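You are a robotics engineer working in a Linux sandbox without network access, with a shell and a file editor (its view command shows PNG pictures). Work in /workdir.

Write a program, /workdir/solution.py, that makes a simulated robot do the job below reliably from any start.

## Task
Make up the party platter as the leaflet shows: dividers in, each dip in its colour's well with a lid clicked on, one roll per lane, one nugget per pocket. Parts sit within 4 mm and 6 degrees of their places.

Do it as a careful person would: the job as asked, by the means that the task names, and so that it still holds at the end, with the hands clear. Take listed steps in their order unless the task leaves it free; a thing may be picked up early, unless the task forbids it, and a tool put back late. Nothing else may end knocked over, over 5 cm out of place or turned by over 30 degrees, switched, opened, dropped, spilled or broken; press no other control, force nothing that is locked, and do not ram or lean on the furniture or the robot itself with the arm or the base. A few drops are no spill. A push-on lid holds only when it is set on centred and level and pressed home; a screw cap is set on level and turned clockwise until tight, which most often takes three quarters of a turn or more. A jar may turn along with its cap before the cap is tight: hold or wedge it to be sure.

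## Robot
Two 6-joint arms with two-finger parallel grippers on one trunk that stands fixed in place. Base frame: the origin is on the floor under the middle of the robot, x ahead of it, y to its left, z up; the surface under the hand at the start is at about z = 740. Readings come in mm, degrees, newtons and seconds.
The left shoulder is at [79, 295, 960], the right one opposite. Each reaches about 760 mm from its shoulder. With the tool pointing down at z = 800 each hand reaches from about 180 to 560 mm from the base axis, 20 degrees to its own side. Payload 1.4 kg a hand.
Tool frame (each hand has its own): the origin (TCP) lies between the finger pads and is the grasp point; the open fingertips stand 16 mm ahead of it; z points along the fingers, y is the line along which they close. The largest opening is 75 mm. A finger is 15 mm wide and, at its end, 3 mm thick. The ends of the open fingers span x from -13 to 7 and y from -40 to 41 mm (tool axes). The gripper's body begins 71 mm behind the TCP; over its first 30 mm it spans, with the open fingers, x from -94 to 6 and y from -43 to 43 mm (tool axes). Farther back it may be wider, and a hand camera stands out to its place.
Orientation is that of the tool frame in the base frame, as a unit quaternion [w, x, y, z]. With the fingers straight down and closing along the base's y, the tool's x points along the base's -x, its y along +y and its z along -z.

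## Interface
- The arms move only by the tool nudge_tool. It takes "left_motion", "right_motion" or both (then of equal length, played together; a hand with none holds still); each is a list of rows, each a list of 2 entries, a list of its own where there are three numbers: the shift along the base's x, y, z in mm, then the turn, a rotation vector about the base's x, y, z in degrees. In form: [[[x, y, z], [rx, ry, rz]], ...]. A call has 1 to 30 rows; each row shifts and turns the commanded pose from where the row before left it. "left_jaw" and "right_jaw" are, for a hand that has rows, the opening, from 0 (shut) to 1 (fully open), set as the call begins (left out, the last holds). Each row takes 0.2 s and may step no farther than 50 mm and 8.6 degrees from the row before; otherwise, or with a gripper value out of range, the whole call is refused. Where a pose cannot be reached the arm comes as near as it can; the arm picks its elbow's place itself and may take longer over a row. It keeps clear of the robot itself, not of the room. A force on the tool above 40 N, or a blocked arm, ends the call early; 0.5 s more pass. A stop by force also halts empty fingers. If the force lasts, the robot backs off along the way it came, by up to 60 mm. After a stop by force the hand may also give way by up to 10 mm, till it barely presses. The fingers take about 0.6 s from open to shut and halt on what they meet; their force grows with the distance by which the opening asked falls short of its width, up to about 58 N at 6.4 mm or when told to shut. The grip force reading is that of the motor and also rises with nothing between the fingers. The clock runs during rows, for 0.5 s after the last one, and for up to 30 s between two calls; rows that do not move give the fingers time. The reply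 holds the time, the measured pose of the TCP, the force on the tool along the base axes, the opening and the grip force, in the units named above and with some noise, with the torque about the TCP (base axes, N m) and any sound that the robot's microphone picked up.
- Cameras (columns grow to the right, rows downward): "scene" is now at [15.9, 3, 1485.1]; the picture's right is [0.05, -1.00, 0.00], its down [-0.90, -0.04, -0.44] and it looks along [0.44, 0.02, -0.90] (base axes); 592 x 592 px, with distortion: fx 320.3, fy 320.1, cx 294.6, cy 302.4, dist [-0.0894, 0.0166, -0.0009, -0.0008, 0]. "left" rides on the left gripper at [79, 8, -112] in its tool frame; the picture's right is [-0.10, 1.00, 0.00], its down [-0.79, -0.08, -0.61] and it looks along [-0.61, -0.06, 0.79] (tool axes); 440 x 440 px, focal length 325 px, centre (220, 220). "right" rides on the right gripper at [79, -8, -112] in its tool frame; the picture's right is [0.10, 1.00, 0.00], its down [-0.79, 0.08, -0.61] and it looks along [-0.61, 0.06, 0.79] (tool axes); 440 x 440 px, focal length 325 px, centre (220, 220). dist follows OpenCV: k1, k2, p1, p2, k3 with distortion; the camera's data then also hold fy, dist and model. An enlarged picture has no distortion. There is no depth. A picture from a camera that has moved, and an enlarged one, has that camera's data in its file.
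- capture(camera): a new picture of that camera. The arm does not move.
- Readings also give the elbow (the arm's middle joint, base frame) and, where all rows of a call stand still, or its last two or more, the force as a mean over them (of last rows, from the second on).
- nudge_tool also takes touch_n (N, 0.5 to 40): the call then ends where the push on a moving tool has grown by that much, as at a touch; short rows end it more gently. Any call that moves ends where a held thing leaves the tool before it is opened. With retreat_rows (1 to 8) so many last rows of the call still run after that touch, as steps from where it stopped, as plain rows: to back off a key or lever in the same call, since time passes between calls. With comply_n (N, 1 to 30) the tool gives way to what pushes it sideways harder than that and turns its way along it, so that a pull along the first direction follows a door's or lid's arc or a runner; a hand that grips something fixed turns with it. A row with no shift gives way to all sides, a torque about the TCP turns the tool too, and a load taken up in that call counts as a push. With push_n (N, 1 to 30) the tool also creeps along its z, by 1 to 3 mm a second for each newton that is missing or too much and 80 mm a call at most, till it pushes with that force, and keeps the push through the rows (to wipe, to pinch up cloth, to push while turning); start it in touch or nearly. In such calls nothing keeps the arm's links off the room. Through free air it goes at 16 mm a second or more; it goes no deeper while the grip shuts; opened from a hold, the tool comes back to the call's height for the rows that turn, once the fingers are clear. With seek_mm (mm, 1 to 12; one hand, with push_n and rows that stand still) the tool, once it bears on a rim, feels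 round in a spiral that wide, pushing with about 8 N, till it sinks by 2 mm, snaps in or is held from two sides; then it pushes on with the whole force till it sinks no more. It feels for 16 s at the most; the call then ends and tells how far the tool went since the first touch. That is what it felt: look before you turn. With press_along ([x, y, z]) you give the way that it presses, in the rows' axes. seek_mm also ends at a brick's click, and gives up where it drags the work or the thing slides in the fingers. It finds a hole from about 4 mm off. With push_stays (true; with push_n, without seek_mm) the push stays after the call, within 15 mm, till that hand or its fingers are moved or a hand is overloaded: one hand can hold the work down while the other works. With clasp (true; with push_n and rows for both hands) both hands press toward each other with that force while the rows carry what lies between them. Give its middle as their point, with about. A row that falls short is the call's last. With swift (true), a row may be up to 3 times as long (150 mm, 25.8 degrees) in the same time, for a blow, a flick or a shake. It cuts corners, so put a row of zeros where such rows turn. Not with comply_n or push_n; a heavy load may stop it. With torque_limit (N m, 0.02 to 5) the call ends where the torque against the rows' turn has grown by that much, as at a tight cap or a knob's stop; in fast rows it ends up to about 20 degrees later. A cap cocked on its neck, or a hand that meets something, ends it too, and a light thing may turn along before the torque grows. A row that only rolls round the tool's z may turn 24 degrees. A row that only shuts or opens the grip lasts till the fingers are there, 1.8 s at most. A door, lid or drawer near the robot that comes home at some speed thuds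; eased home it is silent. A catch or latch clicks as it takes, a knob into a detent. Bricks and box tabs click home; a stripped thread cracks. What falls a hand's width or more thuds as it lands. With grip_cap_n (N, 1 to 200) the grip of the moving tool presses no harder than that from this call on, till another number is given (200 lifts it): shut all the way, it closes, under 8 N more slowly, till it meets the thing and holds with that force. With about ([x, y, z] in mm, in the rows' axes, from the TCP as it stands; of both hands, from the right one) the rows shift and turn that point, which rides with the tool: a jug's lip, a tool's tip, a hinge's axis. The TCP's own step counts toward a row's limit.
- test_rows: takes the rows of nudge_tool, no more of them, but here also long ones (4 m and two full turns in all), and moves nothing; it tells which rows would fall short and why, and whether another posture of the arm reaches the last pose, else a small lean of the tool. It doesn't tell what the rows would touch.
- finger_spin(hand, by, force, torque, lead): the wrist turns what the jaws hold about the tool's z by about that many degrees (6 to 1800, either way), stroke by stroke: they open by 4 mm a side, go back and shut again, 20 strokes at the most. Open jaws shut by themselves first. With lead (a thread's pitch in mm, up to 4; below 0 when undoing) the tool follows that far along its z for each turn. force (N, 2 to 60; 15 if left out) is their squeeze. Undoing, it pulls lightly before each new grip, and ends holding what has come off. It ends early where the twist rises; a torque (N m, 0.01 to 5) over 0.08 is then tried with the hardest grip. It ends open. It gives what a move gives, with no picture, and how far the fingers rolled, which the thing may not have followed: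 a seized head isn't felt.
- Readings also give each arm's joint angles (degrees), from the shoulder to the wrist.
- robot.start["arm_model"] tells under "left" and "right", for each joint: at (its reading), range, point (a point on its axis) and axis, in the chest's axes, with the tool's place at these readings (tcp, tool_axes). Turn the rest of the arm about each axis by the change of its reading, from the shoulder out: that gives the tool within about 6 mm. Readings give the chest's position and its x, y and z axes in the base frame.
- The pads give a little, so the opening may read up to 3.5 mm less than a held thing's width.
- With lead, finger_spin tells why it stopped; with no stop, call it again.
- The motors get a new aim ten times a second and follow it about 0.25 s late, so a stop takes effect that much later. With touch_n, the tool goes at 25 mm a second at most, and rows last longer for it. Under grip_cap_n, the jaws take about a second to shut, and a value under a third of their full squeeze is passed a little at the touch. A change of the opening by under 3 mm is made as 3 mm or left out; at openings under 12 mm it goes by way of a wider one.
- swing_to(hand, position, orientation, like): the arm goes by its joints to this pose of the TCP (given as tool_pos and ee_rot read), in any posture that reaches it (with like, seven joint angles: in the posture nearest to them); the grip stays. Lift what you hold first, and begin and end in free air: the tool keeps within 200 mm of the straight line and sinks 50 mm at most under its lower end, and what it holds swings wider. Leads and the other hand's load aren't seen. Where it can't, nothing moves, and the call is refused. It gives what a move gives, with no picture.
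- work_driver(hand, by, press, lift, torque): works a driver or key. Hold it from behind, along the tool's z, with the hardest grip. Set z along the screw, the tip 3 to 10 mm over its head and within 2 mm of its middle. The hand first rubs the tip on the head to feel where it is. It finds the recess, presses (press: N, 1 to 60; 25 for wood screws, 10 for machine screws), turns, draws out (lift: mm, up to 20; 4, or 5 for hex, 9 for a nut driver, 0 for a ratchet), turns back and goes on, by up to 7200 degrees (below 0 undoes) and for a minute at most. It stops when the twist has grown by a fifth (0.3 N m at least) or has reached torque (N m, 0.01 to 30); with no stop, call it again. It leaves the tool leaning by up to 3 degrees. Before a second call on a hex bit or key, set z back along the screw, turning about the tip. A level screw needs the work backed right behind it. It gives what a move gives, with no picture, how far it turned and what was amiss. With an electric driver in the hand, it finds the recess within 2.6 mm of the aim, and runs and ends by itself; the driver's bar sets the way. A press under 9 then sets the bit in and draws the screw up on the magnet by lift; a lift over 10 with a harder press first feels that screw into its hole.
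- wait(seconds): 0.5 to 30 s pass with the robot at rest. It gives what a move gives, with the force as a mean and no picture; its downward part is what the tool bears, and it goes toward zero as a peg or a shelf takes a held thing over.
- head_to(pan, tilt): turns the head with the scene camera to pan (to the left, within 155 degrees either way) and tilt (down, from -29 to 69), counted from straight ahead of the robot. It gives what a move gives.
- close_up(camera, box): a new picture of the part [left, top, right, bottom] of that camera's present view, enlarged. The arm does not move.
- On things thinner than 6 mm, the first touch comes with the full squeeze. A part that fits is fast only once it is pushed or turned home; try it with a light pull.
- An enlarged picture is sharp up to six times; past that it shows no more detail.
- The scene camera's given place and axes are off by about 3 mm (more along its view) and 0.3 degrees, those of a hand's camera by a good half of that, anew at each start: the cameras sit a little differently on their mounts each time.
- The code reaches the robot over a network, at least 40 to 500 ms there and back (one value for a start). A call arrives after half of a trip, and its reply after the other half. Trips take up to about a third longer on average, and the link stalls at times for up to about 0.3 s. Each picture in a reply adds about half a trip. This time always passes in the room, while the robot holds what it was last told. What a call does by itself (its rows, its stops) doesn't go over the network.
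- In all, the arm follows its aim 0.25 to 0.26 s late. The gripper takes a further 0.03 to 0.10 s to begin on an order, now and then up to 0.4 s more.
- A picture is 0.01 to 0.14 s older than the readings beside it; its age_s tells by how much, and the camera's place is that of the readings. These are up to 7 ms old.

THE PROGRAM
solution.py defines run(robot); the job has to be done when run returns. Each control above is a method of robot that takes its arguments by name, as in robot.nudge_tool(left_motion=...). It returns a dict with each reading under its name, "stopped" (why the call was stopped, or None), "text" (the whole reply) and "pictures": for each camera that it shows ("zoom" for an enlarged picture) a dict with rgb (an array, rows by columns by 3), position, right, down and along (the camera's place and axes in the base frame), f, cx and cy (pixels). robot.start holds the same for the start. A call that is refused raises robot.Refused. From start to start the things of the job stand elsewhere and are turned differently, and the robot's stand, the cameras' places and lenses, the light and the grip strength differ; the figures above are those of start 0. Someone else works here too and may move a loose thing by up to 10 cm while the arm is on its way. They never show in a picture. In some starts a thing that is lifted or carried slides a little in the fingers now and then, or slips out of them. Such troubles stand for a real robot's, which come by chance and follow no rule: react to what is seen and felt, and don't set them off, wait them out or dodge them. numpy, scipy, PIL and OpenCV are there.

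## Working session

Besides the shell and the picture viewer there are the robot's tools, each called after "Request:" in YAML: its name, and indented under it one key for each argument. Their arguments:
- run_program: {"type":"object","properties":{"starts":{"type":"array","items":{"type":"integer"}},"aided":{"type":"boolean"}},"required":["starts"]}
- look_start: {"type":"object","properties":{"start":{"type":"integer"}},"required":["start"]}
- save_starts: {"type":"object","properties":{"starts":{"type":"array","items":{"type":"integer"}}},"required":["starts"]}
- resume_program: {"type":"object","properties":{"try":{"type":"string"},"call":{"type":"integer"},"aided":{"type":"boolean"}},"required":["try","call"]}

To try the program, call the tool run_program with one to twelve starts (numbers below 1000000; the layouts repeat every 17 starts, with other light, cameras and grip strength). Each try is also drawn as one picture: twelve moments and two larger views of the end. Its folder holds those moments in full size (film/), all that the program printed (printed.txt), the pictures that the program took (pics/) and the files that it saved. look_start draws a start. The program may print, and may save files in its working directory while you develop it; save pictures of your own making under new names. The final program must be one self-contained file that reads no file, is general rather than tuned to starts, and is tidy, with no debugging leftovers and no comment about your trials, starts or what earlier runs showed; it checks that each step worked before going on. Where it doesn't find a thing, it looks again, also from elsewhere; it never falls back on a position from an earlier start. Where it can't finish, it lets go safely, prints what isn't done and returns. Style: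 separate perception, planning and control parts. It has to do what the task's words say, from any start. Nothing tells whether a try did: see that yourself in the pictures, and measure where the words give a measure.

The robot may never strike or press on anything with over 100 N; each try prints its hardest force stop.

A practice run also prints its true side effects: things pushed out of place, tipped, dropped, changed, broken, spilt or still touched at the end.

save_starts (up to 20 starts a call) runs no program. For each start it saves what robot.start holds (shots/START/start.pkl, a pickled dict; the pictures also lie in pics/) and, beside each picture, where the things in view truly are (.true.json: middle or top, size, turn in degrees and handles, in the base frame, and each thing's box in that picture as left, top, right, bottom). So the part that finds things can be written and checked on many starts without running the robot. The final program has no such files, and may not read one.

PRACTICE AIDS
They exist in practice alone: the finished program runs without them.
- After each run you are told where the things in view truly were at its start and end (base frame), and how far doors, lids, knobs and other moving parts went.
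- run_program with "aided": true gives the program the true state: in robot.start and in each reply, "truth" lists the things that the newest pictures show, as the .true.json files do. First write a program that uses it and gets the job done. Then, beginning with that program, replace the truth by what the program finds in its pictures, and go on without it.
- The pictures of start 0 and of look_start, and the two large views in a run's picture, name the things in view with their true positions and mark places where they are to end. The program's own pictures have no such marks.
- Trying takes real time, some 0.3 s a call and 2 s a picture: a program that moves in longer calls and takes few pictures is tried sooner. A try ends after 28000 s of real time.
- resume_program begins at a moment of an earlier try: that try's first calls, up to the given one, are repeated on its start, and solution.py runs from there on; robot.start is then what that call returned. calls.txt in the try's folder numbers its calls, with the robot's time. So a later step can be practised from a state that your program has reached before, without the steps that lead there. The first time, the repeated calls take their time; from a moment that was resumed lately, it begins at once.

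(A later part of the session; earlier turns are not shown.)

Request:
run_program:
  starts: [85,86,87,89,90,91,94,95,98,99,144]
  aided: true

```text
start 85: the program ran to its end; ended at 1892 s after 858 calls; force stops 0; side effects: none; picture: runs/038_start85/film.png
truly, at the start (base frame, mm): party platter middle [350.0, -16.0, 755.0], turned -90.0 degrees; platter divider middle [345.0, -393.0, 767.0], turned -90.0 degrees; platter divider middle [345.0, -439.0, 767.0], turned -90.0 degrees; golden spring roll middle [178.0, 400.0, 760.0], turned 90.0 degrees; golden spring roll middle [239.0, 393.0, 760.0], turned 90.0 degrees; golden spring roll middle [316.0, 351.0, 760.0], turned -89.0 degrees; golden spring roll middle [374.0, 357.0, 760.0], turned -93.0 degrees; golden spring roll middle [432.0, 351.0, 760.0], turned -88.0 degrees; golden spring roll middle [490.0, 357.0, 760.0], turned -91.0 degrees; golden nugget middle [217.0, 282.0, 759.0], turned -3.0 degrees; golden nugget middle [254.0, 195.0, 759.0], turned -100.0 degrees; golden nugget middle [316.0, 220.0, 759.0], turned 92.0 degrees; golden nugget middle [374.0, 228.0, 759.0], turned -87.0 degrees; golden nugget middle [626.0, 237.0, 751.0], turned -133.0 degrees; golden nugget middle [490.0, 228.0, 759.0], turned -94.0 degrees; chilli dip cup middle [335.0, -239.0, 764.0], turned -90.0 degrees
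truly, at the end (base frame, mm): party platter middle [350.0, -16.0, 755.0], turned -90.0 degrees; platter divider middle [350.0, -58.0, 765.0], turned -90.0 degrees; platter divider middle [350.0, 26.0, 765.0], turned -90.0 degrees; golden spring roll middle [252.0, 90.0, 758.0], turned 90.0 degrees; golden spring roll middle [408.0, 89.0, 758.0], turned 90.0 degrees; golden spring roll middle [369.0, 89.0, 758.0], turned -90.0 degrees; golden spring roll middle [290.0, 89.0, 758.0], turned -90.0 degrees; golden spring roll middle [331.0, 88.0, 758.0], turned -90.0 degrees; golden spring roll middle [449.0, 90.0, 758.0], turned -91.0 degrees; golden nugget middle [350.0, -94.0, 757.0], turned -177.0 degrees; golden nugget middle [429.0, -154.0, 757.0], turned 180.0 degrees; golden nugget middle [273.0, -152.0, 757.0], turned -177.0 degrees; golden nugget middle [428.0, -95.0, 757.0], turned 1.0 degrees; golden nugget middle [270.0, -94.0, 757.0], turned 1.0 degrees; golden nugget middle [349.0, -152.0, 757.0], turned 180.0 degrees; chilli dip cup middle [271.0, -17.0, 762.0], turned -89.0 degrees
The platter is made up.

start 86: the program ran to its end; ended at 1761 s after 751 calls; force stops 0; side effects: none; picture: runs/038_start86/film.png
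truly, at the start (base frame, mm): party platter middle [409.0, -13.0, 755.0], turned -90.0 degrees; platter divider middle [445.0, -393.0, 767.0], turned -90.0 degrees; platter divider middle [445.0, -439.0, 767.0], turned -90.0 degrees; golden spring roll middle [294.0, 422.0, 760.0], turned 90.0 degrees; golden spring roll middle [342.0, 377.0, 760.0], turned -91.0 degrees; golden spring roll middle [400.0, 372.0, 760.0], turned -88.0 degrees; golden spring roll middle [458.0, 380.0, 760.0], turned -92.0 degrees; golden spring roll middle [516.0, 375.0, 760.0], turned -87.0 degrees; golden spring roll middle [595.0, 431.0, 760.0], turned 0.0 degrees; golden nugget middle [287.0, 238.0, 759.0], turned -84.0 degrees; golden nugget middle [401.0, 244.0, 759.0], turned -124.0 degrees; golden nugget middle [461.0, 251.0, 759.0], turned -86.0 degrees; golden nugget middle [548.0, 245.0, 759.0], turned 143.0 degrees; golden nugget middle [753.0, 226.0, 751.0], turned 60.0 degrees; chilli dip cup middle [477.0, -246.0, 764.0], turned -152.0 degrees; mustard dip cup middle [563.0, -241.0, 764.0], turned 57.0 degrees
truly, at the end (base frame, mm): party platter middle [409.0, -13.0, 755.0], turned -90.0 degrees; platter divider middle [408.0, -55.0, 765.0], turned -90.0 degrees; platter divider middle [409.0, 29.0, 765.0], turned -90.0 degrees; golden spring roll middle [348.0, 93.0, 758.0], turned 89.0 degrees; golden spring roll middle [508.0, 93.0, 758.0], turned -91.0 degrees; golden spring roll middle [429.0, 93.0, 758.0], turned -90.0 degrees; golden spring roll middle [468.0, 93.0, 758.0], turned -90.0 degrees; golden spring roll middle [390.0, 92.0, 758.0], turned -90.0 degrees; golden spring roll middle [310.0, 92.0, 758.0], turned -90.0 degrees; golden nugget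 middle [488.0, -150.0, 757.0], turned 177.0 degrees; golden nugget middle [329.0, -149.0, 757.0], turned 179.0 degrees; golden nugget middle [410.0, -149.0, 757.0], turned 3.0 degrees; golden nugget middle [410.0, -91.0, 757.0], turned 0.0 degrees; golden nugget middle [489.0, -92.0, 757.0], turned -178.0 degrees; golden nugget middle [753.0, 226.0, 751.0], turned 60.0 degrees; chilli dip cup middle [331.0, -14.0, 762.0], turned -154.0 degrees
Not done: nugget 6

start 87: the program ran to its end; ended at 1835 s after 752 calls; force stops 0; side effects: none; picture: runs/038_start87/film.png
truly, at the start (base frame, mm): party platter middle [350.0, 34.0, 755.0], turned -90.0 degrees; platter divider middle [345.0, -343.0, 767.0], turned -90.0 degrees; platter divider middle [345.0, -389.0, 767.0], turned -90.0 degrees; golden spring roll middle [200.0, 401.0, 760.0], turned -87.0 degrees; golden spring roll middle [258.0, 407.0, 760.0], turned -92.0 degrees; golden spring roll middle [316.0, 401.0, 760.0], turned -89.0 degrees; golden spring roll middle [374.0, 407.0, 760.0], turned -93.0 degrees; golden spring roll middle [434.0, 466.0, 760.0], turned -78.0 degrees; golden spring roll middle [494.0, 471.0, 760.0], turned -86.0 degrees; golden nugget middle [200.0, 270.0, 759.0], turned -85.0 degrees; golden nugget middle [258.0, 278.0, 759.0], turned -96.0 degrees; golden nugget middle [316.0, 270.0, 759.0], turned 92.0 degrees; golden nugget middle [374.0, 278.0, 759.0], turned -87.0 degrees; golden nugget middle [462.0, 269.0, 759.0], turned 19.0 degrees; golden nugget middle [628.0, 313.0, 751.0], turned 85.0 degrees; chilli dip cup middle [335.0, -189.0, 764.0], turned -90.0 degrees
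truly, at the end (base frame, mm): party platter middle [350.0, 34.0, 755.0], turned -90.0 degrees; platter divider middle [350.0, -8.0, 765.0], turned -90.0 degrees; platter divider middle [349.0, 76.0, 765.0], turned -90.0 degrees; golden spring roll middle [250.0, 140.0, 758.0], turned -91.0 degrees; golden spring roll middle [290.0, 139.0, 758.0], turned -90.0 degrees; golden spring roll middle [447.0, 141.0, 758.0], turned -91.0 degrees; golden spring roll middle [410.0, 139.0, 758.0], turned -90.0 degrees; golden spring roll middle [329.0, 140.0, 758.0], turned -89.0 degrees; golden spring roll middle [367.0, 140.0, 758.0], turned -91.0 degrees; golden nugget middle [349.0, -43.0, 757.0], turned 178.0 degrees; golden nugget middle [351.0, -101.0, 757.0], turned -178.0 degrees; golden nugget middle [271.0, -102.0, 757.0], turned -180.0 degrees; golden nugget middle [427.0, -44.0, 757.0], turned -2.0 degrees; golden nugget middle [427.0, -102.0, 757.0], turned -1.0 degrees; golden nugget middle [272.0, -44.0, 757.0], turned -3.0 degrees; chilli dip cup middle [271.0, 33.0, 762.0], turned -88.0 degrees
The platter is made up.

start 89: the program ran to its end; ended at 1738 s after 747 calls; force stops 0; side effects: none; picture: runs/038_start89/film.png
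truly, at the start (base frame, mm): party platter middle [317.0, 20.0, 755.0], turned -88.0 degrees; platter divider middle [339.0, -377.0, 767.0], turned -89.0 degrees; platter divider middle [340.0, -423.0, 767.0], turned -89.0 degrees; golden spring roll middle [189.0, 436.0, 760.0], turned -85.0 degrees; golden spring roll middle [247.0, 444.0, 760.0], turned -90.0 degrees; golden spring roll middle [305.0, 440.0, 760.0], turned -87.0 degrees; golden spring roll middle [363.0, 447.0, 760.0], turned -91.0 degrees; golden spring roll middle [421.0, 443.0, 760.0], turned -86.0 degrees; golden spring roll middle [531.0, 478.0, 756.0], turned 137.0 degrees; golden nugget middle [193.0, 305.0, 759.0], turned -83.0 degrees; golden nugget middle [251.0, 315.0, 759.0], turned -94.0 degrees; golden nugget middle [309.0, 309.0, 759.0], turned 94.0 degrees; golden nugget middle [367.0, 318.0, 759.0], turned -85.0 degrees; golden nugget middle [425.0, 312.0, 759.0], turned 88.0 degrees; golden nugget middle [479.0, 354.0, 759.0], turned 97.0 degrees; chilli dip cup middle [326.0, -224.0, 764.0], turned -89.0 degrees
truly, at the end (base frame, mm): party platter middle [317.0, 20.0, 755.0], turned -88.0 degrees; platter divider middle [315.0, 62.0, 765.0], turned -88.0 degrees; platter divider middle [318.0, -22.0, 765.0], turned -88.0 degrees; golden spring roll middle [213.0, 123.0, 758.0], turned 92.0 degrees; golden spring roll middle [333.0, 126.0, 758.0], turned -88.0 degrees; golden spring roll middle [372.0, 128.0, 758.0], turned -88.0 degrees; golden spring roll middle [293.0, 123.0, 758.0], turned -87.0 degrees; golden spring roll middle [409.0, 129.0, 758.0], turned -88.0 degrees; golden spring roll middle [252.0, 124.0, 758.0], turned -88.0 degrees; golden nugget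 middle [241.0, -61.0, 757.0], turned 0.0 degrees; golden nugget middle [321.0, -118.0, 757.0], turned -178.0 degrees; golden nugget middle [321.0, -58.0, 757.0], turned -178.0 degrees; golden nugget middle [399.0, -56.0, 757.0], turned 0.0 degrees; golden nugget middle [246.0, -121.0, 757.0], turned 0.0 degrees; golden nugget middle [402.0, -112.0, 757.0], turned -176.0 degrees; chilli dip cup middle [238.0, 16.0, 762.0], turned -87.0 degrees
The platter is made up.

start 90: the program ran to its end; ended at 2013 s after 845 calls; force stops 0; side effects: none; picture: runs/038_start90/film.png
truly, at the start (base frame, mm): party platter middle [342.0, 49.0, 755.0], turned -89.0 degrees; platter divider middle [345.0, -343.0, 767.0], turned -90.0 degrees; platter divider middle [345.0, -389.0, 767.0], turned -90.0 degrees; golden spring roll middle [179.0, 472.0, 760.0], turned 108.0 degrees; golden spring roll middle [241.0, 430.0, 760.0], turned -88.0 degrees; golden spring roll middle [299.0, 428.0, 760.0], turned -85.0 degrees; golden spring roll middle [356.0, 438.0, 760.0], turned -89.0 degrees; golden spring roll middle [415.0, 435.0, 760.0], turned -84.0 degrees; golden spring roll middle [531.0, 482.0, 752.0], turned 119.0 degrees; golden nugget middle [192.0, 290.0, 759.0], turned -81.0 degrees; golden nugget middle [249.0, 301.0, 759.0], turned -92.0 degrees; golden nugget middle [307.0, 297.0, 759.0], turned 96.0 degrees; golden nugget middle [365.0, 309.0, 759.0], turned -83.0 degrees; golden nugget middle [472.0, 347.0, 759.0], turned -7.0 degrees; golden nugget middle [563.0, 336.0, 751.0], turned 159.0 degrees; chilli dip cup middle [335.0, -189.0, 764.0], turned -90.0 degrees
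truly, at the end (base frame, mm): party platter middle [342.0, 49.0, 755.0], turned -89.0 degrees; platter divider middle [341.0, 91.0, 765.0], turned -89.0 degrees; platter divider middle [343.0, 7.0, 765.0], turned -89.0 degrees; golden spring roll middle [241.0, 152.0, 758.0], turned -90.0 degrees; golden spring roll middle [322.0, 154.0, 758.0], turned -89.0 degrees; golden spring roll middle [360.0, 154.0, 758.0], turned -89.0 degrees; golden spring roll middle [398.0, 156.0, 758.0], turned -89.0 degrees; golden spring roll middle [437.0, 157.0, 758.0], turned -89.0 degrees; golden spring roll middle [281.0, 153.0, 758.0], turned 90.0 degrees; golden nugget middle [266.0, -32.0, 757.0], turned -2.0 degrees; golden nugget middle [342.0, -30.0, 757.0], turned -179.0 degrees; golden nugget middle [265.0, -88.0, 757.0], turned -178.0 degrees; golden nugget middle [346.0, -86.0, 757.0], turned 1.0 degrees; golden nugget middle [424.0, -86.0, 757.0], turned 0.0 degrees; golden nugget middle [420.0, -28.0, 757.0], turned -176.0 degrees; chilli dip cup middle [263.0, 48.0, 762.0], turned -90.0 degrees
The platter is made up.

start 91: the program ran to its end; ended at 2089 s after 838 calls; force stops 0; side effects: none; picture: runs/038_start91/film.png
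truly, at the start (base frame, mm): party platter middle [347.0, 46.0, 755.0], turned -93.0 degrees; platter divider middle [338.0, -362.0, 767.0], turned -86.0 degrees; platter divider middle [342.0, -408.0, 767.0], turned -86.0 degrees; golden spring roll middle [183.0, 421.0, 760.0], turned -85.0 degrees; golden spring roll middle [241.0, 429.0, 760.0], turned -90.0 degrees; golden spring roll middle [299.0, 424.0, 760.0], turned -87.0 degrees; golden spring roll middle [357.0, 432.0, 760.0], turned -91.0 degrees; golden spring roll middle [415.0, 428.0, 760.0], turned -86.0 degrees; golden spring roll middle [508.0, 462.0, 759.0], turned -33.0 degrees; golden nugget middle [187.0, 332.0, 759.0], turned -88.0 degrees; golden nugget middle [182.0, 269.0, 759.0], turned 169.0 degrees; golden nugget middle [301.0, 270.0, 759.0], turned 177.0 degrees; golden nugget middle [345.0, 341.0, 759.0], turned -175.0 degrees; golden nugget middle [419.0, 297.0, 759.0], turned 88.0 degrees; golden nugget middle [632.0, 261.0, 751.0], turned -89.0 degrees; chilli dip cup middle [317.0, -210.0, 764.0], turned -86.0 degrees
truly, at the end (base frame, mm): party platter middle [347.0, 46.0, 755.0], turned -93.0 degrees; platter divider middle [345.0, 4.0, 765.0], turned -93.0 degrees; platter divider middle [348.0, 88.0, 765.0], turned -93.0 degrees; golden spring roll middle [254.0, 157.0, 758.0], turned -94.0 degrees; golden spring roll middle [334.0, 154.0, 758.0], turned -93.0 degrees; golden spring roll middle [371.0, 151.0, 758.0], turned -93.0 degrees; golden spring roll middle [450.0, 147.0, 758.0], turned -94.0 degrees; golden spring roll middle [410.0, 149.0, 758.0], turned -93.0 degrees; golden spring roll middle [293.0, 154.0, 758.0], turned -94.0 degrees; golden nugget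 middle [266.0, -27.0, 757.0], turned -5.0 degrees; golden nugget middle [422.0, -35.0, 757.0], turned 178.0 degrees; golden nugget middle [341.0, -90.0, 757.0], turned 179.0 degrees; golden nugget middle [417.0, -94.0, 757.0], turned 178.0 degrees; golden nugget middle [263.0, -85.0, 757.0], turned 178.0 degrees; golden nugget middle [343.0, -33.0, 757.0], turned -1.0 degrees; chilli dip cup middle [269.0, 50.0, 762.0], turned -88.0 degrees
The platter is made up.

start 94: the program ran to its end; ended at 1878 s after 846 calls; force stops 0; side effects: none; picture: runs/038_start94/film.png
truly, at the start (base frame, mm): party platter middle [400.0, -16.0, 755.0], turned -90.0 degrees; platter divider middle [389.0, -405.0, 767.0], turned -88.0 degrees; platter divider middle [391.0, -451.0, 767.0], turned -88.0 degrees; golden spring roll middle [299.0, 443.0, 752.0], turned -1.0 degrees; golden spring roll middle [304.0, 357.0, 760.0], turned -92.0 degrees; golden spring roll middle [362.0, 351.0, 760.0], turned -89.0 degrees; golden spring roll middle [420.0, 357.0, 760.0], turned -93.0 degrees; golden spring roll middle [478.0, 351.0, 760.0], turned -88.0 degrees; golden spring roll middle [536.0, 357.0, 760.0], turned -91.0 degrees; golden nugget middle [237.0, 309.0, 759.0], turned 138.0 degrees; golden nugget middle [294.0, 236.0, 759.0], turned -1.0 degrees; golden nugget middle [362.0, 220.0, 759.0], turned 92.0 degrees; golden nugget middle [420.0, 228.0, 759.0], turned -87.0 degrees; golden nugget middle [564.0, 242.0, 759.0], turned -162.0 degrees; golden nugget middle [768.0, 246.0, 751.0], turned 137.0 degrees; chilli dip cup middle [373.0, -252.0, 764.0], turned -88.0 degrees
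truly, at the end (base frame, mm): party platter middle [400.0, -16.0, 755.0], turned -90.0 degrees; platter divider middle [399.0, 26.0, 765.0], turned -90.0 degrees; platter divider middle [400.0, -58.0, 765.0], turned -90.0 degrees; golden spring roll middle [303.0, 90.0, 758.0], turned -89.0 degrees; golden spring roll middle [420.0, 89.0, 758.0], turned -91.0 degrees; golden spring roll middle [499.0, 89.0, 758.0], turned -91.0 degrees; golden spring roll middle [340.0, 90.0, 758.0], turned -91.0 degrees; golden spring roll middle [381.0, 88.0, 758.0], turned -91.0 degrees; golden spring roll middle [460.0, 89.0, 758.0], turned -90.0 degrees; golden nugget middle [402.0, -95.0, 757.0], turned -2.0 degrees; golden nugget middle [480.0, -94.0, 757.0], turned -1.0 degrees; golden nugget middle [477.0, -152.0, 757.0], turned 0.0 degrees; golden nugget middle [324.0, -152.0, 757.0], turned -1.0 degrees; golden nugget middle [401.0, -152.0, 757.0], turned -177.0 degrees; golden nugget middle [322.0, -95.0, 757.0], turned -178.0 degrees; chilli dip cup middle [322.0, -17.0, 762.0], turned -87.0 degrees
The platter is made up.

start 95: the program ran to its end; ended at 2041 s after 913 calls; force stops 0; side effects: none; picture: runs/038_start95/film.png
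truly, at the start (base frame, mm): party platter middle [450.0, 34.0, 755.0], turned -90.0 degrees; platter divider middle [433.0, -354.0, 767.0], turned -90.0 degrees; platter divider middle [433.0, -400.0, 767.0], turned -90.0 degrees; golden spring roll middle [300.0, 401.0, 760.0], turned -87.0 degrees; golden spring roll middle [358.0, 407.0, 760.0], turned -92.0 degrees; golden spring roll middle [416.0, 401.0, 760.0], turned -89.0 degrees; golden spring roll middle [474.0, 407.0, 760.0], turned -93.0 degrees; golden spring roll middle [532.0, 401.0, 760.0], turned -88.0 degrees; golden spring roll middle [618.0, 489.0, 758.0], turned -119.0 degrees; golden nugget middle [286.0, 274.0, 759.0], turned -74.0 degrees; golden nugget middle [358.0, 278.0, 759.0], turned -96.0 degrees; golden nugget middle [416.0, 270.0, 759.0], turned 92.0 degrees; golden nugget middle [474.0, 278.0, 759.0], turned -87.0 degrees; golden nugget middle [632.0, 368.0, 754.0], turned -92.0 degrees; golden nugget middle [630.0, 299.0, 756.0], turned 89.0 degrees; chilli dip cup middle [423.0, -200.0, 764.0], turned -90.0 degrees
truly, at the end (base frame, mm): party platter middle [450.0, 34.0, 755.0], turned -90.0 degrees; platter divider middle [450.0, 76.0, 765.0], turned -90.0 degrees; platter divider middle [450.0, -8.0, 765.0], turned -90.0 degrees; golden spring roll middle [429.0, 141.0, 758.0], turned -90.0 degrees; golden spring roll middle [509.0, 141.0, 758.0], turned -90.0 degrees; golden spring roll middle [549.0, 140.0, 758.0], turned -90.0 degrees; golden spring roll middle [470.0, 139.0, 758.0], turned -90.0 degrees; golden spring roll middle [392.0, 139.0, 758.0], turned -90.0 degrees; golden spring roll middle [351.0, 140.0, 758.0], turned 90.0 degrees; golden nugget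 middle [529.0, -103.0, 757.0], turned -178.0 degrees; golden nugget middle [373.0, -101.0, 757.0], turned -179.0 degrees; golden nugget middle [450.0, -102.0, 757.0], turned -178.0 degrees; golden nugget middle [529.0, -45.0, 757.0], turned 3.0 degrees; golden nugget middle [372.0, -44.0, 757.0], turned -4.0 degrees; golden nugget middle [450.0, -44.0, 757.0], turned -1.0 degrees; chilli dip cup middle [372.0, 33.0, 762.0], turned -91.0 degrees
The platter is made up.

start 98: the program ran to its end; ended at 1881 s after 768 calls; force stops 0; side effects: none; picture: runs/038_start98/film.png
truly, at the start (base frame, mm): party platter middle [417.0, 22.0, 755.0], turned -89.0 degrees; platter divider middle [394.0, -361.0, 767.0], turned -90.0 degrees; platter divider middle [394.0, -407.0, 767.0], turned -90.0 degrees; golden spring roll middle [225.0, 450.0, 760.0], turned -84.0 degrees; golden spring roll middle [291.0, 421.0, 760.0], turned -91.0 degrees; golden spring roll middle [349.0, 416.0, 760.0], turned -88.0 degrees; golden spring roll middle [407.0, 423.0, 760.0], turned -92.0 degrees; golden spring roll middle [465.0, 418.0, 760.0], turned -87.0 degrees; golden spring roll middle [570.0, 487.0, 752.0], turned 106.0 degrees; golden nugget middle [217.0, 322.0, 759.0], turned 99.0 degrees; golden nugget middle [289.0, 271.0, 759.0], turned 15.0 degrees; golden nugget middle [351.0, 285.0, 759.0], turned 93.0 degrees; golden nugget middle [409.0, 294.0, 759.0], turned -86.0 degrees; golden nugget middle [600.0, 342.0, 751.0], turned 116.0 degrees; golden nugget middle [526.0, 389.0, 759.0], turned -91.0 degrees; chilli dip cup middle [383.0, -207.0, 764.0], turned -90.0 degrees
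truly, at the end (base frame, mm): party platter middle [417.0, 22.0, 755.0], turned -89.0 degrees; platter divider middle [417.0, 64.0, 765.0], turned -89.0 degrees; platter divider middle [418.0, -20.0, 765.0], turned -89.0 degrees; golden spring roll middle [356.0, 128.0, 758.0], turned -90.0 degrees; golden spring roll middle [434.0, 128.0, 758.0], turned -89.0 degrees; golden spring roll middle [515.0, 128.0, 758.0], turned -90.0 degrees; golden spring roll middle [396.0, 127.0, 758.0], turned -89.0 degrees; golden spring roll middle [475.0, 128.0, 758.0], turned -89.0 degrees; golden spring roll middle [316.0, 128.0, 758.0], turned 88.0 degrees; golden nugget middle [419.0, -58.0, 757.0], turned -179.0 degrees; golden nugget middle [499.0, -114.0, 757.0], turned 1.0 degrees; golden nugget middle [495.0, -56.0, 757.0], turned 178.0 degrees; golden nugget middle [418.0, -114.0, 757.0], turned -1.0 degrees; golden nugget middle [341.0, -58.0, 757.0], turned 2.0 degrees; golden nugget middle [340.0, -114.0, 757.0], turned -178.0 degrees; chilli dip cup middle [339.0, 21.0, 762.0], turned -89.0 degrees
The platter is made up.

start 99: the program ran to its end; ended at 1630 s after 635 calls; force stops 0; side effects: none; picture: runs/038_start99/film.png
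truly, at the start (base frame, mm): party platter middle [352.0, 107.0, 755.0], turned -85.0 degrees; platter divider middle [345.0, -293.0, 767.0], turned -90.0 degrees; platter divider middle [345.0, -339.0, 767.0], turned -90.0 degrees; golden spring roll middle [192.0, 492.0, 760.0], turned -85.0 degrees; golden spring roll middle [250.0, 500.0, 760.0], turned -90.0 degrees; golden spring roll middle [308.0, 495.0, 760.0], turned -87.0 degrees; golden spring roll middle [366.0, 503.0, 760.0], turned -91.0 degrees; golden spring roll middle [424.0, 499.0, 760.0], turned -86.0 degrees; golden spring roll middle [482.0, 506.0, 760.0], turned -89.0 degrees; golden nugget middle [178.0, 354.0, 759.0], turned -97.0 degrees; golden nugget middle [254.0, 371.0, 759.0], turned -94.0 degrees; golden nugget middle [312.0, 365.0, 759.0], turned 94.0 degrees; golden nugget middle [370.0, 374.0, 759.0], turned -85.0 degrees; golden nugget middle [428.0, 342.0, 759.0], turned -101.0 degrees; chilli dip cup middle [352.0, -155.0, 764.0], turned 84.0 degrees; mustard dip cup middle [536.0, -193.0, 760.0], turned -178.0 degrees
truly, at the end (base frame, mm): party platter middle [352.0, 107.0, 755.0], turned -85.0 degrees; platter divider middle [356.0, 66.0, 765.0], turned -85.0 degrees; platter divider middle [348.0, 149.0, 765.0], turned -85.0 degrees; golden spring roll middle [443.0, 222.0, 758.0], turned -87.0 degrees; golden spring roll middle [325.0, 210.0, 758.0], turned -85.0 degrees; golden spring roll middle [363.0, 214.0, 758.0], turned -85.0 degrees; golden spring roll middle [245.0, 204.0, 758.0], turned -85.0 degrees; golden spring roll middle [404.0, 219.0, 758.0], turned -86.0 degrees; golden spring roll middle [286.0, 206.0, 758.0], turned -85.0 degrees; golden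 nugget middle [283.0, 24.0, 757.0], turned -176.0 degrees; golden nugget middle [363.0, -28.0, 757.0], turned -174.0 degrees; golden nugget middle [438.0, 36.0, 757.0], turned 5.0 degrees; golden nugget middle [286.0, -34.0, 757.0], turned 4.0 degrees; golden nugget middle [444.0, -22.0, 757.0], turned -175.0 degrees; golden nugget middle [361.0, 29.0, 757.0], turned 6.0 degrees; chilli dip cup middle [274.0, 100.0, 762.0], turned 89.0 degrees
The platter is made up.

start 144: the program ran to its end; ended at 1881 s after 801 calls; force stops 0; side effects: none; picture: runs/038_start144/film.png
truly, at the start (base frame, mm): party platter middle [400.0, 34.0, 755.0], turned -90.0 degrees; platter divider middle [395.0, -343.0, 767.0], turned -90.0 degrees; platter divider middle [395.0, -389.0, 767.0], turned -90.0 degrees; golden spring roll middle [250.0, 401.0, 760.0], turned -87.0 degrees; golden spring roll middle [308.0, 407.0, 760.0], turned -92.0 degrees; golden spring roll middle [366.0, 401.0, 760.0], turned -89.0 degrees; golden spring roll middle [375.0, 492.0, 753.0], turned 0.0 degrees; golden spring roll middle [493.0, 469.0, 760.0], turned 85.0 degrees; golden spring roll middle [582.0, 425.0, 753.0], turned -90.0 degrees; golden nugget middle [250.0, 270.0, 759.0], turned -85.0 degrees; golden nugget middle [308.0, 278.0, 759.0], turned -96.0 degrees; golden nugget middle [366.0, 270.0, 759.0], turned 92.0 degrees; golden nugget middle [429.0, 381.0, 759.0], turned 159.0 degrees; golden nugget middle [633.0, 299.0, 751.0], turned -97.0 degrees; golden nugget middle [562.0, 306.0, 759.0], turned 83.0 degrees; chilli dip cup middle [385.0, -189.0, 764.0], turned -90.0 degrees
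truly, at the end (base frame, mm): party platter middle [400.0, 34.0, 755.0], turned -90.0 degrees; platter divider middle [401.0, -8.0, 765.0], turned -90.0 degrees; platter divider middle [399.0, 76.0, 765.0], turned -90.0 degrees; golden spring roll middle [458.0, 141.0, 758.0], turned -90.0 degrees; golden spring roll middle [421.0, 139.0, 758.0], turned -90.0 degrees; golden spring roll middle [499.0, 140.0, 758.0], turned -91.0 degrees; golden spring roll middle [342.0, 140.0, 758.0], turned -91.0 degrees; golden spring roll middle [380.0, 139.0, 758.0], turned 90.0 degrees; golden spring roll middle [303.0, 139.0, 758.0], turned -91.0 degrees; golden nugget middle [478.0, -44.0, 757.0], turned -2.0 degrees; golden nugget middle [402.0, -102.0, 757.0], turned -179.0 degrees; golden nugget middle [401.0, -44.0, 757.0], turned -179.0 degrees; golden nugget middle [480.0, -100.0, 757.0], turned -178.0 degrees; golden nugget middle [321.0, -45.0, 757.0], turned 0.0 degrees; golden nugget middle [322.0, -103.0, 757.0], turned 0.0 degrees; chilli dip cup middle [322.0, 34.0, 762.0], turned -90.0 degrees
The platter is made up.
```

```bash
cd /workdir; ls runs | tail -15; cat dev/s.sh; dev/s.sh 038 | tail -60
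```

```text
037_start59
037_start76
037_start8
037_start93
038_start144
038_start85
038_start86
038_start87
038_start89
038_start90
038_start91
038_start94
038_start95
038_start98
038_start99
#!/bin/bash
# short view of a run's trace: moves and anything unusual
grep -v "^  seen\|^  shut\|^  push 12\|^  held\|^  down.*] $\|look" runs/$1*/out.txt | sed 's/ERR.*//' | cut -c1-${2:-150} | awk '/MOVE/{printf "\n%s",$0; next} /^  put/{printf " => %s %s", $(NF-1), $NF; next} /push.*snap/{printf " snap"; next} {printf "\n%s",$0}'; echo
runs/038_start98/out.txt:#739 t1494 MOVE r nugget(335,-55)->(339,-56) c1.7 y0 t0 l0 a0 g35/44/44
runs/038_start98/out.txt:  put #764 (64, 70) [ 0.9 -1.4  0.0] [ 1.6  1.1] 
runs/038_start98/out.txt:#768 survey [2, 3, 3, 6, 6]
runs/038_start98/out.txt:END #768 t 1821.4 [('d', 0.7, 0.3), ('d', 0.8, 0.1), ('d', 0.9, 1.6), ('d', 1.5, 0.6), ('d', 1.7, 2.0), ('l', 0.8, 0.4), ('l'
runs/038_start98/out.txt:platter [ 416.4   22.1    1.0]
runs/038_start98/out.txt:real 790 s
runs/038_start99/out.txt:#34 survey [2, 2, 3, 5, 5]
runs/038_start99/out.txt:ready [2, 3, 3, 6, 6] platter [ 351.9  108.5    5.3] offsets [ 1.8 -1.9 -0.2] [ 1.0  0.5  1.9]
runs/038_start99/out.txt:#43 t125 MOVE r divider(350,-338)->(347,150) c0.5 y0 t30 l0 a-2 g4/19/14
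runs/038_start99/out.txt:  down #67 6 miss [-0.2 -0.3 22.1 -0.2 -0.3  0.1] JAM
runs/038_start99/out.txt:  put #88 (52, 60) [-0.5 -0.3 -0.1] [ 0.6  0.1] 
runs/038_start99/out.txt:#88 t226 MOVE r divider(345,-292)->(356,64) c0.0 y0 t15 l0 a-1 g4/19/14
runs/038_start99/out.txt:  put #120 (65, 68) [-0.4  0.2  0.3] [ 0.8  0.4] 
runs/038_start99/out.txt:#126 survey [2, 3, 3, 6, 6]
runs/038_start99/out.txt:#126 t315 MOVE l dip(240,-139)->(429,113) c0.1 y30 t0 l0 a0 g50/65/59
runs/038_start99/out.txt:  put #151 (117, 120) [-0.4  0.6  1.4] [ 1.6  1.3] 
runs/038_start99/out.txt:#151 t324 MOVE r dip(534,-192)->(352,107) c1.0 y0 t25 l0 a0 g51/66/60
runs/038_start99/out.txt:  put #176 (91, 112) [-0.4  0.1  0.7] [ 0.8  1.9] 
runs/038_start99/out.txt:#176 t458 MOVE r dip(352,-155)->(274,100) c0.0 y120 t0 l0 a0 g50/65/59
runs/038_start99/out.txt:  put #202 (102, 105) [-0.4 -0.8  1.4] [ 1.6  1.2] 
runs/038_start99/out.txt:#207 survey [2, 3, 3, 6, 6]
runs/038_start99/out.txt:#207 t534 MOVE r lid(240,-226)->(429,113) c2.5 y90 t25 l0 a0 g57/72/62
runs/038_start99/out.txt:  put #231 (80, 82) [-0.1 -0.1  0.2] [ 0.3  0.5]  snap
runs/038_start99/out.txt:#245 t612 MOVE r lid(442,-138)->(351,106) c0.3 y-60 t-5 l0 a0 g56/71/65
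runs/038_start99/out.txt:  put #267 (118, 120) [-0.5  1.2  0.7] [ 1.5  0.3]  snap
runs/038_start99/out.txt:#281 t712 MOVE r lid(335,-226)->(273,100) c0.3 y30 t5 l0 a0 g56/71/65
runs/038_start99/out.txt:  put #304 (119, 120) [-1.7 -0.7  0.6] [ 1.9  0.8]  snap
runs/038_start99/out.txt:#321 survey [2, 3, 3, 6, 6]
runs/038_start99/out.txt:#321 t849 MOVE l roll(190,491)->(440,221) c1.0 y0 t0 l0 a0 g28/44/33
runs/038_start99/out.txt:  put #345 (117, 123) [ 1.7  0.4 -0.1] [ 1.8  2.0] 
runs/038_start99/out.txt:#345 t910 MOVE l roll(423,497)->(401,217) c0.7 y0 t0 l0 a0 g28/44/37
runs/038_start99/out.txt:  put #369 (116, 123) [ 1.5  1.7 -0.1] [ 2.2  1.4] 
runs/038_start99/out.txt:#369 t967 MOVE l roll(307,493)->(361,214) c0.7 y0 t0 l0 a0 g28/44/37
runs/038_start99/out.txt:  put #394 (117, 123) [ 0.3  0.5 -0.1] [ 0.6  0.5] 
runs/038_start99/out.txt:#394 t1026 MOVE l roll(249,498)->(322,210) c0.8 y0 t0 l0 a0 g28/44/37
runs/038_start99/out.txt:  put #418 (121, 124) [ 1.6 -0.3 -0.1] [ 1.7  1.8] 
runs/038_start99/out.txt:#418 t1082 MOVE l roll(481,505)->(283,207) c1.0 y180 t0 l0 a0 g28/44/37
runs/038_start99/out.txt:  put #443 (116, 123) [ 1.6 -1.8 -0.0] [ 2.4  2.7] 
runs/038_start99/out.txt:#443 t1148 MOVE l roll(365,501)->(243,204) c1.5 y0 t-10 l0 a2 g28/44/33
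runs/038_start99/out.txt:  put #470 (109, 125) [ 0.9 -0.3 -0.0] [ 0.9  3.7] 
runs/038_start99/out.txt:#474 survey [2, 3, 3, 6, 6]
runs/038_start99/out.txt:#474 t1224 MOVE l nugget(425,340)->(441,-21) c2.2 y180 t20 l0 a0 g35/50/44
runs/038_start99/out.txt:  tips up #497 [-1.2  0.3  2.2]
runs/038_start99/out.txt:  put #500 (68, 68) [ 2.3 -0.9  0.1] [ 2.5  1.1] 
runs/038_start99/out.txt:#500 t1290 MOVE l nugget(252,369)->(363,-28) c1.1 y180 t0 l0 a0 g35/50/44
runs/038_start99/out.txt:  tips up #524 [-0.7  0.7  1.7]
runs/038_start99/out.txt:  put #527 (71, 71) [-0.4  0.4  0.1] [ 0.6  1.1] 
runs/038_start99/out.txt:#527 t1359 MOVE l nugget(367,372)->(285,-35) c1.1 y0 t0 l0 a0 g35/50/44
runs/038_start99/out.txt:  tips up #552 [-0.5  1.3  0.6]
runs/038_start99/out.txt:  put #555 (68, 71) [-0.2  0.7  0.0] [ 0.8  2.8] 
runs/038_start99/out.txt:#555 t1428 MOVE l nugget(309,363)->(436,36) c1.6 y0 t0 l0 a0 g35/50/41
runs/038_start99/out.txt:  put #580 (66, 70) [ 0.8 -0.3  0.1] [ 0.9  2.5] 
runs/038_start99/out.txt:#580 t1491 MOVE l nugget(575,418)->(358,28) c2.5 y0 t-10 l0 a0 g35/50/41
runs/038_start99/out.txt:  put #605 (66, 71) [ 2.2 -0.5  0.1] [ 2.3  0.6] 
runs/038_start99/out.txt:#605 t1554 MOVE l nugget(175,352)->(280,22) c12.2 y90 t-30 l0 a0 g48/63/57
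runs/038_start99/out.txt:  put #630 (70, 72) [ 2.0  0.5 -0.0] [ 2.0  0.4] 
runs/038_start99/out.txt:#635 survey [2, 3, 3, 6, 6]
runs/038_start99/out.txt:END #635 t 1627.8 [('d', 0.5, 0.2), ('d', 1.2, 0.3), ('d', 1.8, 1.3), ('d', 0.8, 0.9), ('d', 2.3, 1.1), ('l', 1.0, 0.2), ('l'
runs/038_start99/out.txt:platter [ 351.6  106.7    5.0]
runs/038_start99/out.txt:real 663 s
```

```bash
cd /workdir; tail -60 runs/038_start86/out.txt; ls runs/038_start86 | head -20
```

```text
  put #591 (63, 71) [-2.3  0.1  0.0] [ 2.3  2.0] ERR [-0.2 -1.9  0.0] yaw -1 tilt 0
#591 t1416 MOVE l nugget(546,243)->(486,-92) c5.9 y180 t42 l0 a0 g35/50/40
  seen #594 [-2.0  4.2  0.2 -1.0 -0.4  0.2] (64, 67) ERR [-3.6  2.4 -0.1] yaw 1 tilt 0
  down #602 8 miss [-1.0  0.7  0.6  0.1  0.2 -0.0] 
  shut 33.8 8.6
  held #607 [ 1.5  1.4  0.6 -2.9  3.5 -0.2] ('nugget', 39, 41) platter (35, 36) ERR [-4.5 -0.2 -0.3] yaw 4 tilt 1
  down #614 7 miss [-1.3 -0.4 -0.3 -0.1  0.1  0.0] 
  sight #617 left False (28, 29) [ 0.0  0.0  0.0]
  put #618 (46, 49) [ 3.1 -2.4  0.0] [ 3.9  2.1] ERR [-1.1 -0.7  0.0] yaw 1 tilt 0
#618 t1354 MOVE r nugget(489,-94)->(486,-92) c2.6 y180 t10 l0 a0 g35/44/41
  seen #622 [ 1.2  0.1  0.0 -0.5  0.0 -1.6] (71, 71) ERR [ 0.2 -0.6  0.1] yaw -1 tilt 0
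  down #630 8 miss [-0.1 -0.4  0.1  0.1 -0.0 -0.1] 
  shut 34.0 6.3
  held #634 [ 0.5 -1.8  0.2 -1.9  4.3  1.0] ('nugget', 45, 45) platter (62, 74) ERR [-0.6 -0.8 -0.1] yaw -2 tilt 0
  down #642 8 miss [-0.1  0.1 -0.1  0.2 -0.0  0.2] 
  tips up #643 [ 1.3  1.0  3.6]
  put #646 (68, 70) [ 2.6  3.0  0.1] [ 3.9  2.0] ERR [ 0.5 -1.4  0.1] yaw 0 tilt 0
#646 t1550 MOVE r nugget(489,-89)->(486,-92) c4.4 y180 t10 l0 a0 g35/41/41
  seen #648 [ 0.1 -0.1 -0.0 -0.0 -0.2 -0.0] (71, 71) ERR [ 0.7 -1.5  0.1] yaw 0 tilt 0
  down #655 7 miss [ 0.6 -0.3  0.2  0.2 -0.1  0.0] 
  shut 33.9 7.9
  held #659 [ 1.5  0.1  0.1 -1.9  4.2  1.7] ('nugget', 45, 48) platter (62, 72) ERR [-0.2 -1.6  0.0] yaw -2 tilt 1
  down #666 7 miss [-0.4  0.4  0.5 -0.1  0.0 -0.0] 
  put #669 (70, 70) [ 2.0 -1.1  0.1] [ 2.3  0.4] ERR [ 0.2 -1.8  0.1] yaw -2 tilt 0
#669 t1492 MOVE l nugget(459,249)->(409,-92) c3.3 y0 t20 l0 a0 g35/50/41
  seen #672 [ 0.6  1.8  0.2 -0.2 -0.9  1.4] (67, 68) ERR [-0.9 -0.0 -0.1] yaw 1 tilt 0
  down #680 8 miss [-0.3 -0.6 -0.5  0.0  0.0 -0.1] 
  shut 34.3 7.0
  held #685 [ 0.0  0.8 -0.5  2.4 -0.1 -3.2] ('nugget', 37, 42) platter (72, 85) ERR [-0.3 -1.1  1.0] yaw 3 tilt 1
  down #692 7 miss [ 0.1 -0.3 -0.0 -0.0 -0.1 -0.1] 
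  tips up #694 [-0.3  0.7  1.9]
  put #697 (64, 69) [ 0.2  1.2  0.1] [ 1.2  5.1] ERR [ 0.2 -1.5  0.1] yaw -2 tilt 0
#697 t1607 MOVE r nugget(409,-91)->(409,-92) c2.0 y0 t0 l0 a0 g35/44/41
  seen #701 [ 0.7 -0.1  0.0  0.5  0.6  1.1] (67, 71) ERR [ 0.9 -1.6  0.1] yaw -1 tilt 0
  down #709 8 miss [-0.1 -0.2  0.6  0.0 -0.1  0.1] 
  shut 33.8 9.7
  held #713 [ 1.0 -1.5 -0.1  1.4  0.1  0.0] ('nugget', 33, 36) platter (92, 104) ERR [-0.7 -0.8  0.4] yaw -0 tilt 0
  down #720 7 miss [ 0.5  0.2  0.4  0.1 -0.2 -0.0] 
  put #723 (64, 70) [ 1.8  0.7  0.0] [ 1.9  0.4] ERR [ 0.5 -0.6  0.0] yaw 0 tilt 0
#723 SETBACK no nugget is found that can be put in (64, 70)
#727 survey [2, 3, 3, 6, 6]
#727 SETBACK no nugget is found that can be put in (64, 70)
#730 survey [2, 3, 3, 6, 6]
#730 SETBACK no nugget is found that can be put in (64, 70)
#733 survey [2, 3, 3, 6, 6]
#733 SETBACK no nugget is found that can be put in (64, 70)
#736 survey [2, 3, 3, 6, 6]
#736 SETBACK no nugget is found that can be put in (64, 70)
#739 survey [2, 3, 3, 6, 6]
#739 SETBACK no nugget is found that can be put in (64, 70)
#742 survey [2, 3, 3, 6, 6]
#742 SETBACK no nugget is found that can be put in (64, 70)
#745 survey [2, 3, 3, 6, 6]
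#745 SETBACK no nugget is found that can be put in (64, 70)
#748 survey [2, 3, 3, 6, 6]
#748 SETBACK no nugget is found that can be put in (64, 70)
#751 survey [2, 3, 3, 6, 6]
END #751 t 1677.4 [('d', 0.3, 0.1), ('d', 1.4, 0.3), ('d', 1.5, 1.4), ('d', 0.6, 0.6), ('d', 1.9, 1.0), ('l', 1.5, 0.3), ('l', 0.5, 0.5), ('l', 1.1, 0.3), ('r', 0.3, 0.3), ('r', 0.4, 1.2), ('r', 0.3, 0.5), ('r', 1.3, 1.2), ('r', 1.3, 1.5), ('r', 0.9, 0.6), ('n', 1.4, 2.6), ('n', 1.5, 2.2), ('n', 1.8, 1.4), ('n', 2.1, 2.6), ('n', 1.7, 0.6), None]
platter [408.6 -14.4   0.1]
real 761 s
calls.txt
dev.pkl
film
film.png
log.pkl
out.txt
pics
printed.txt
solution.py
```

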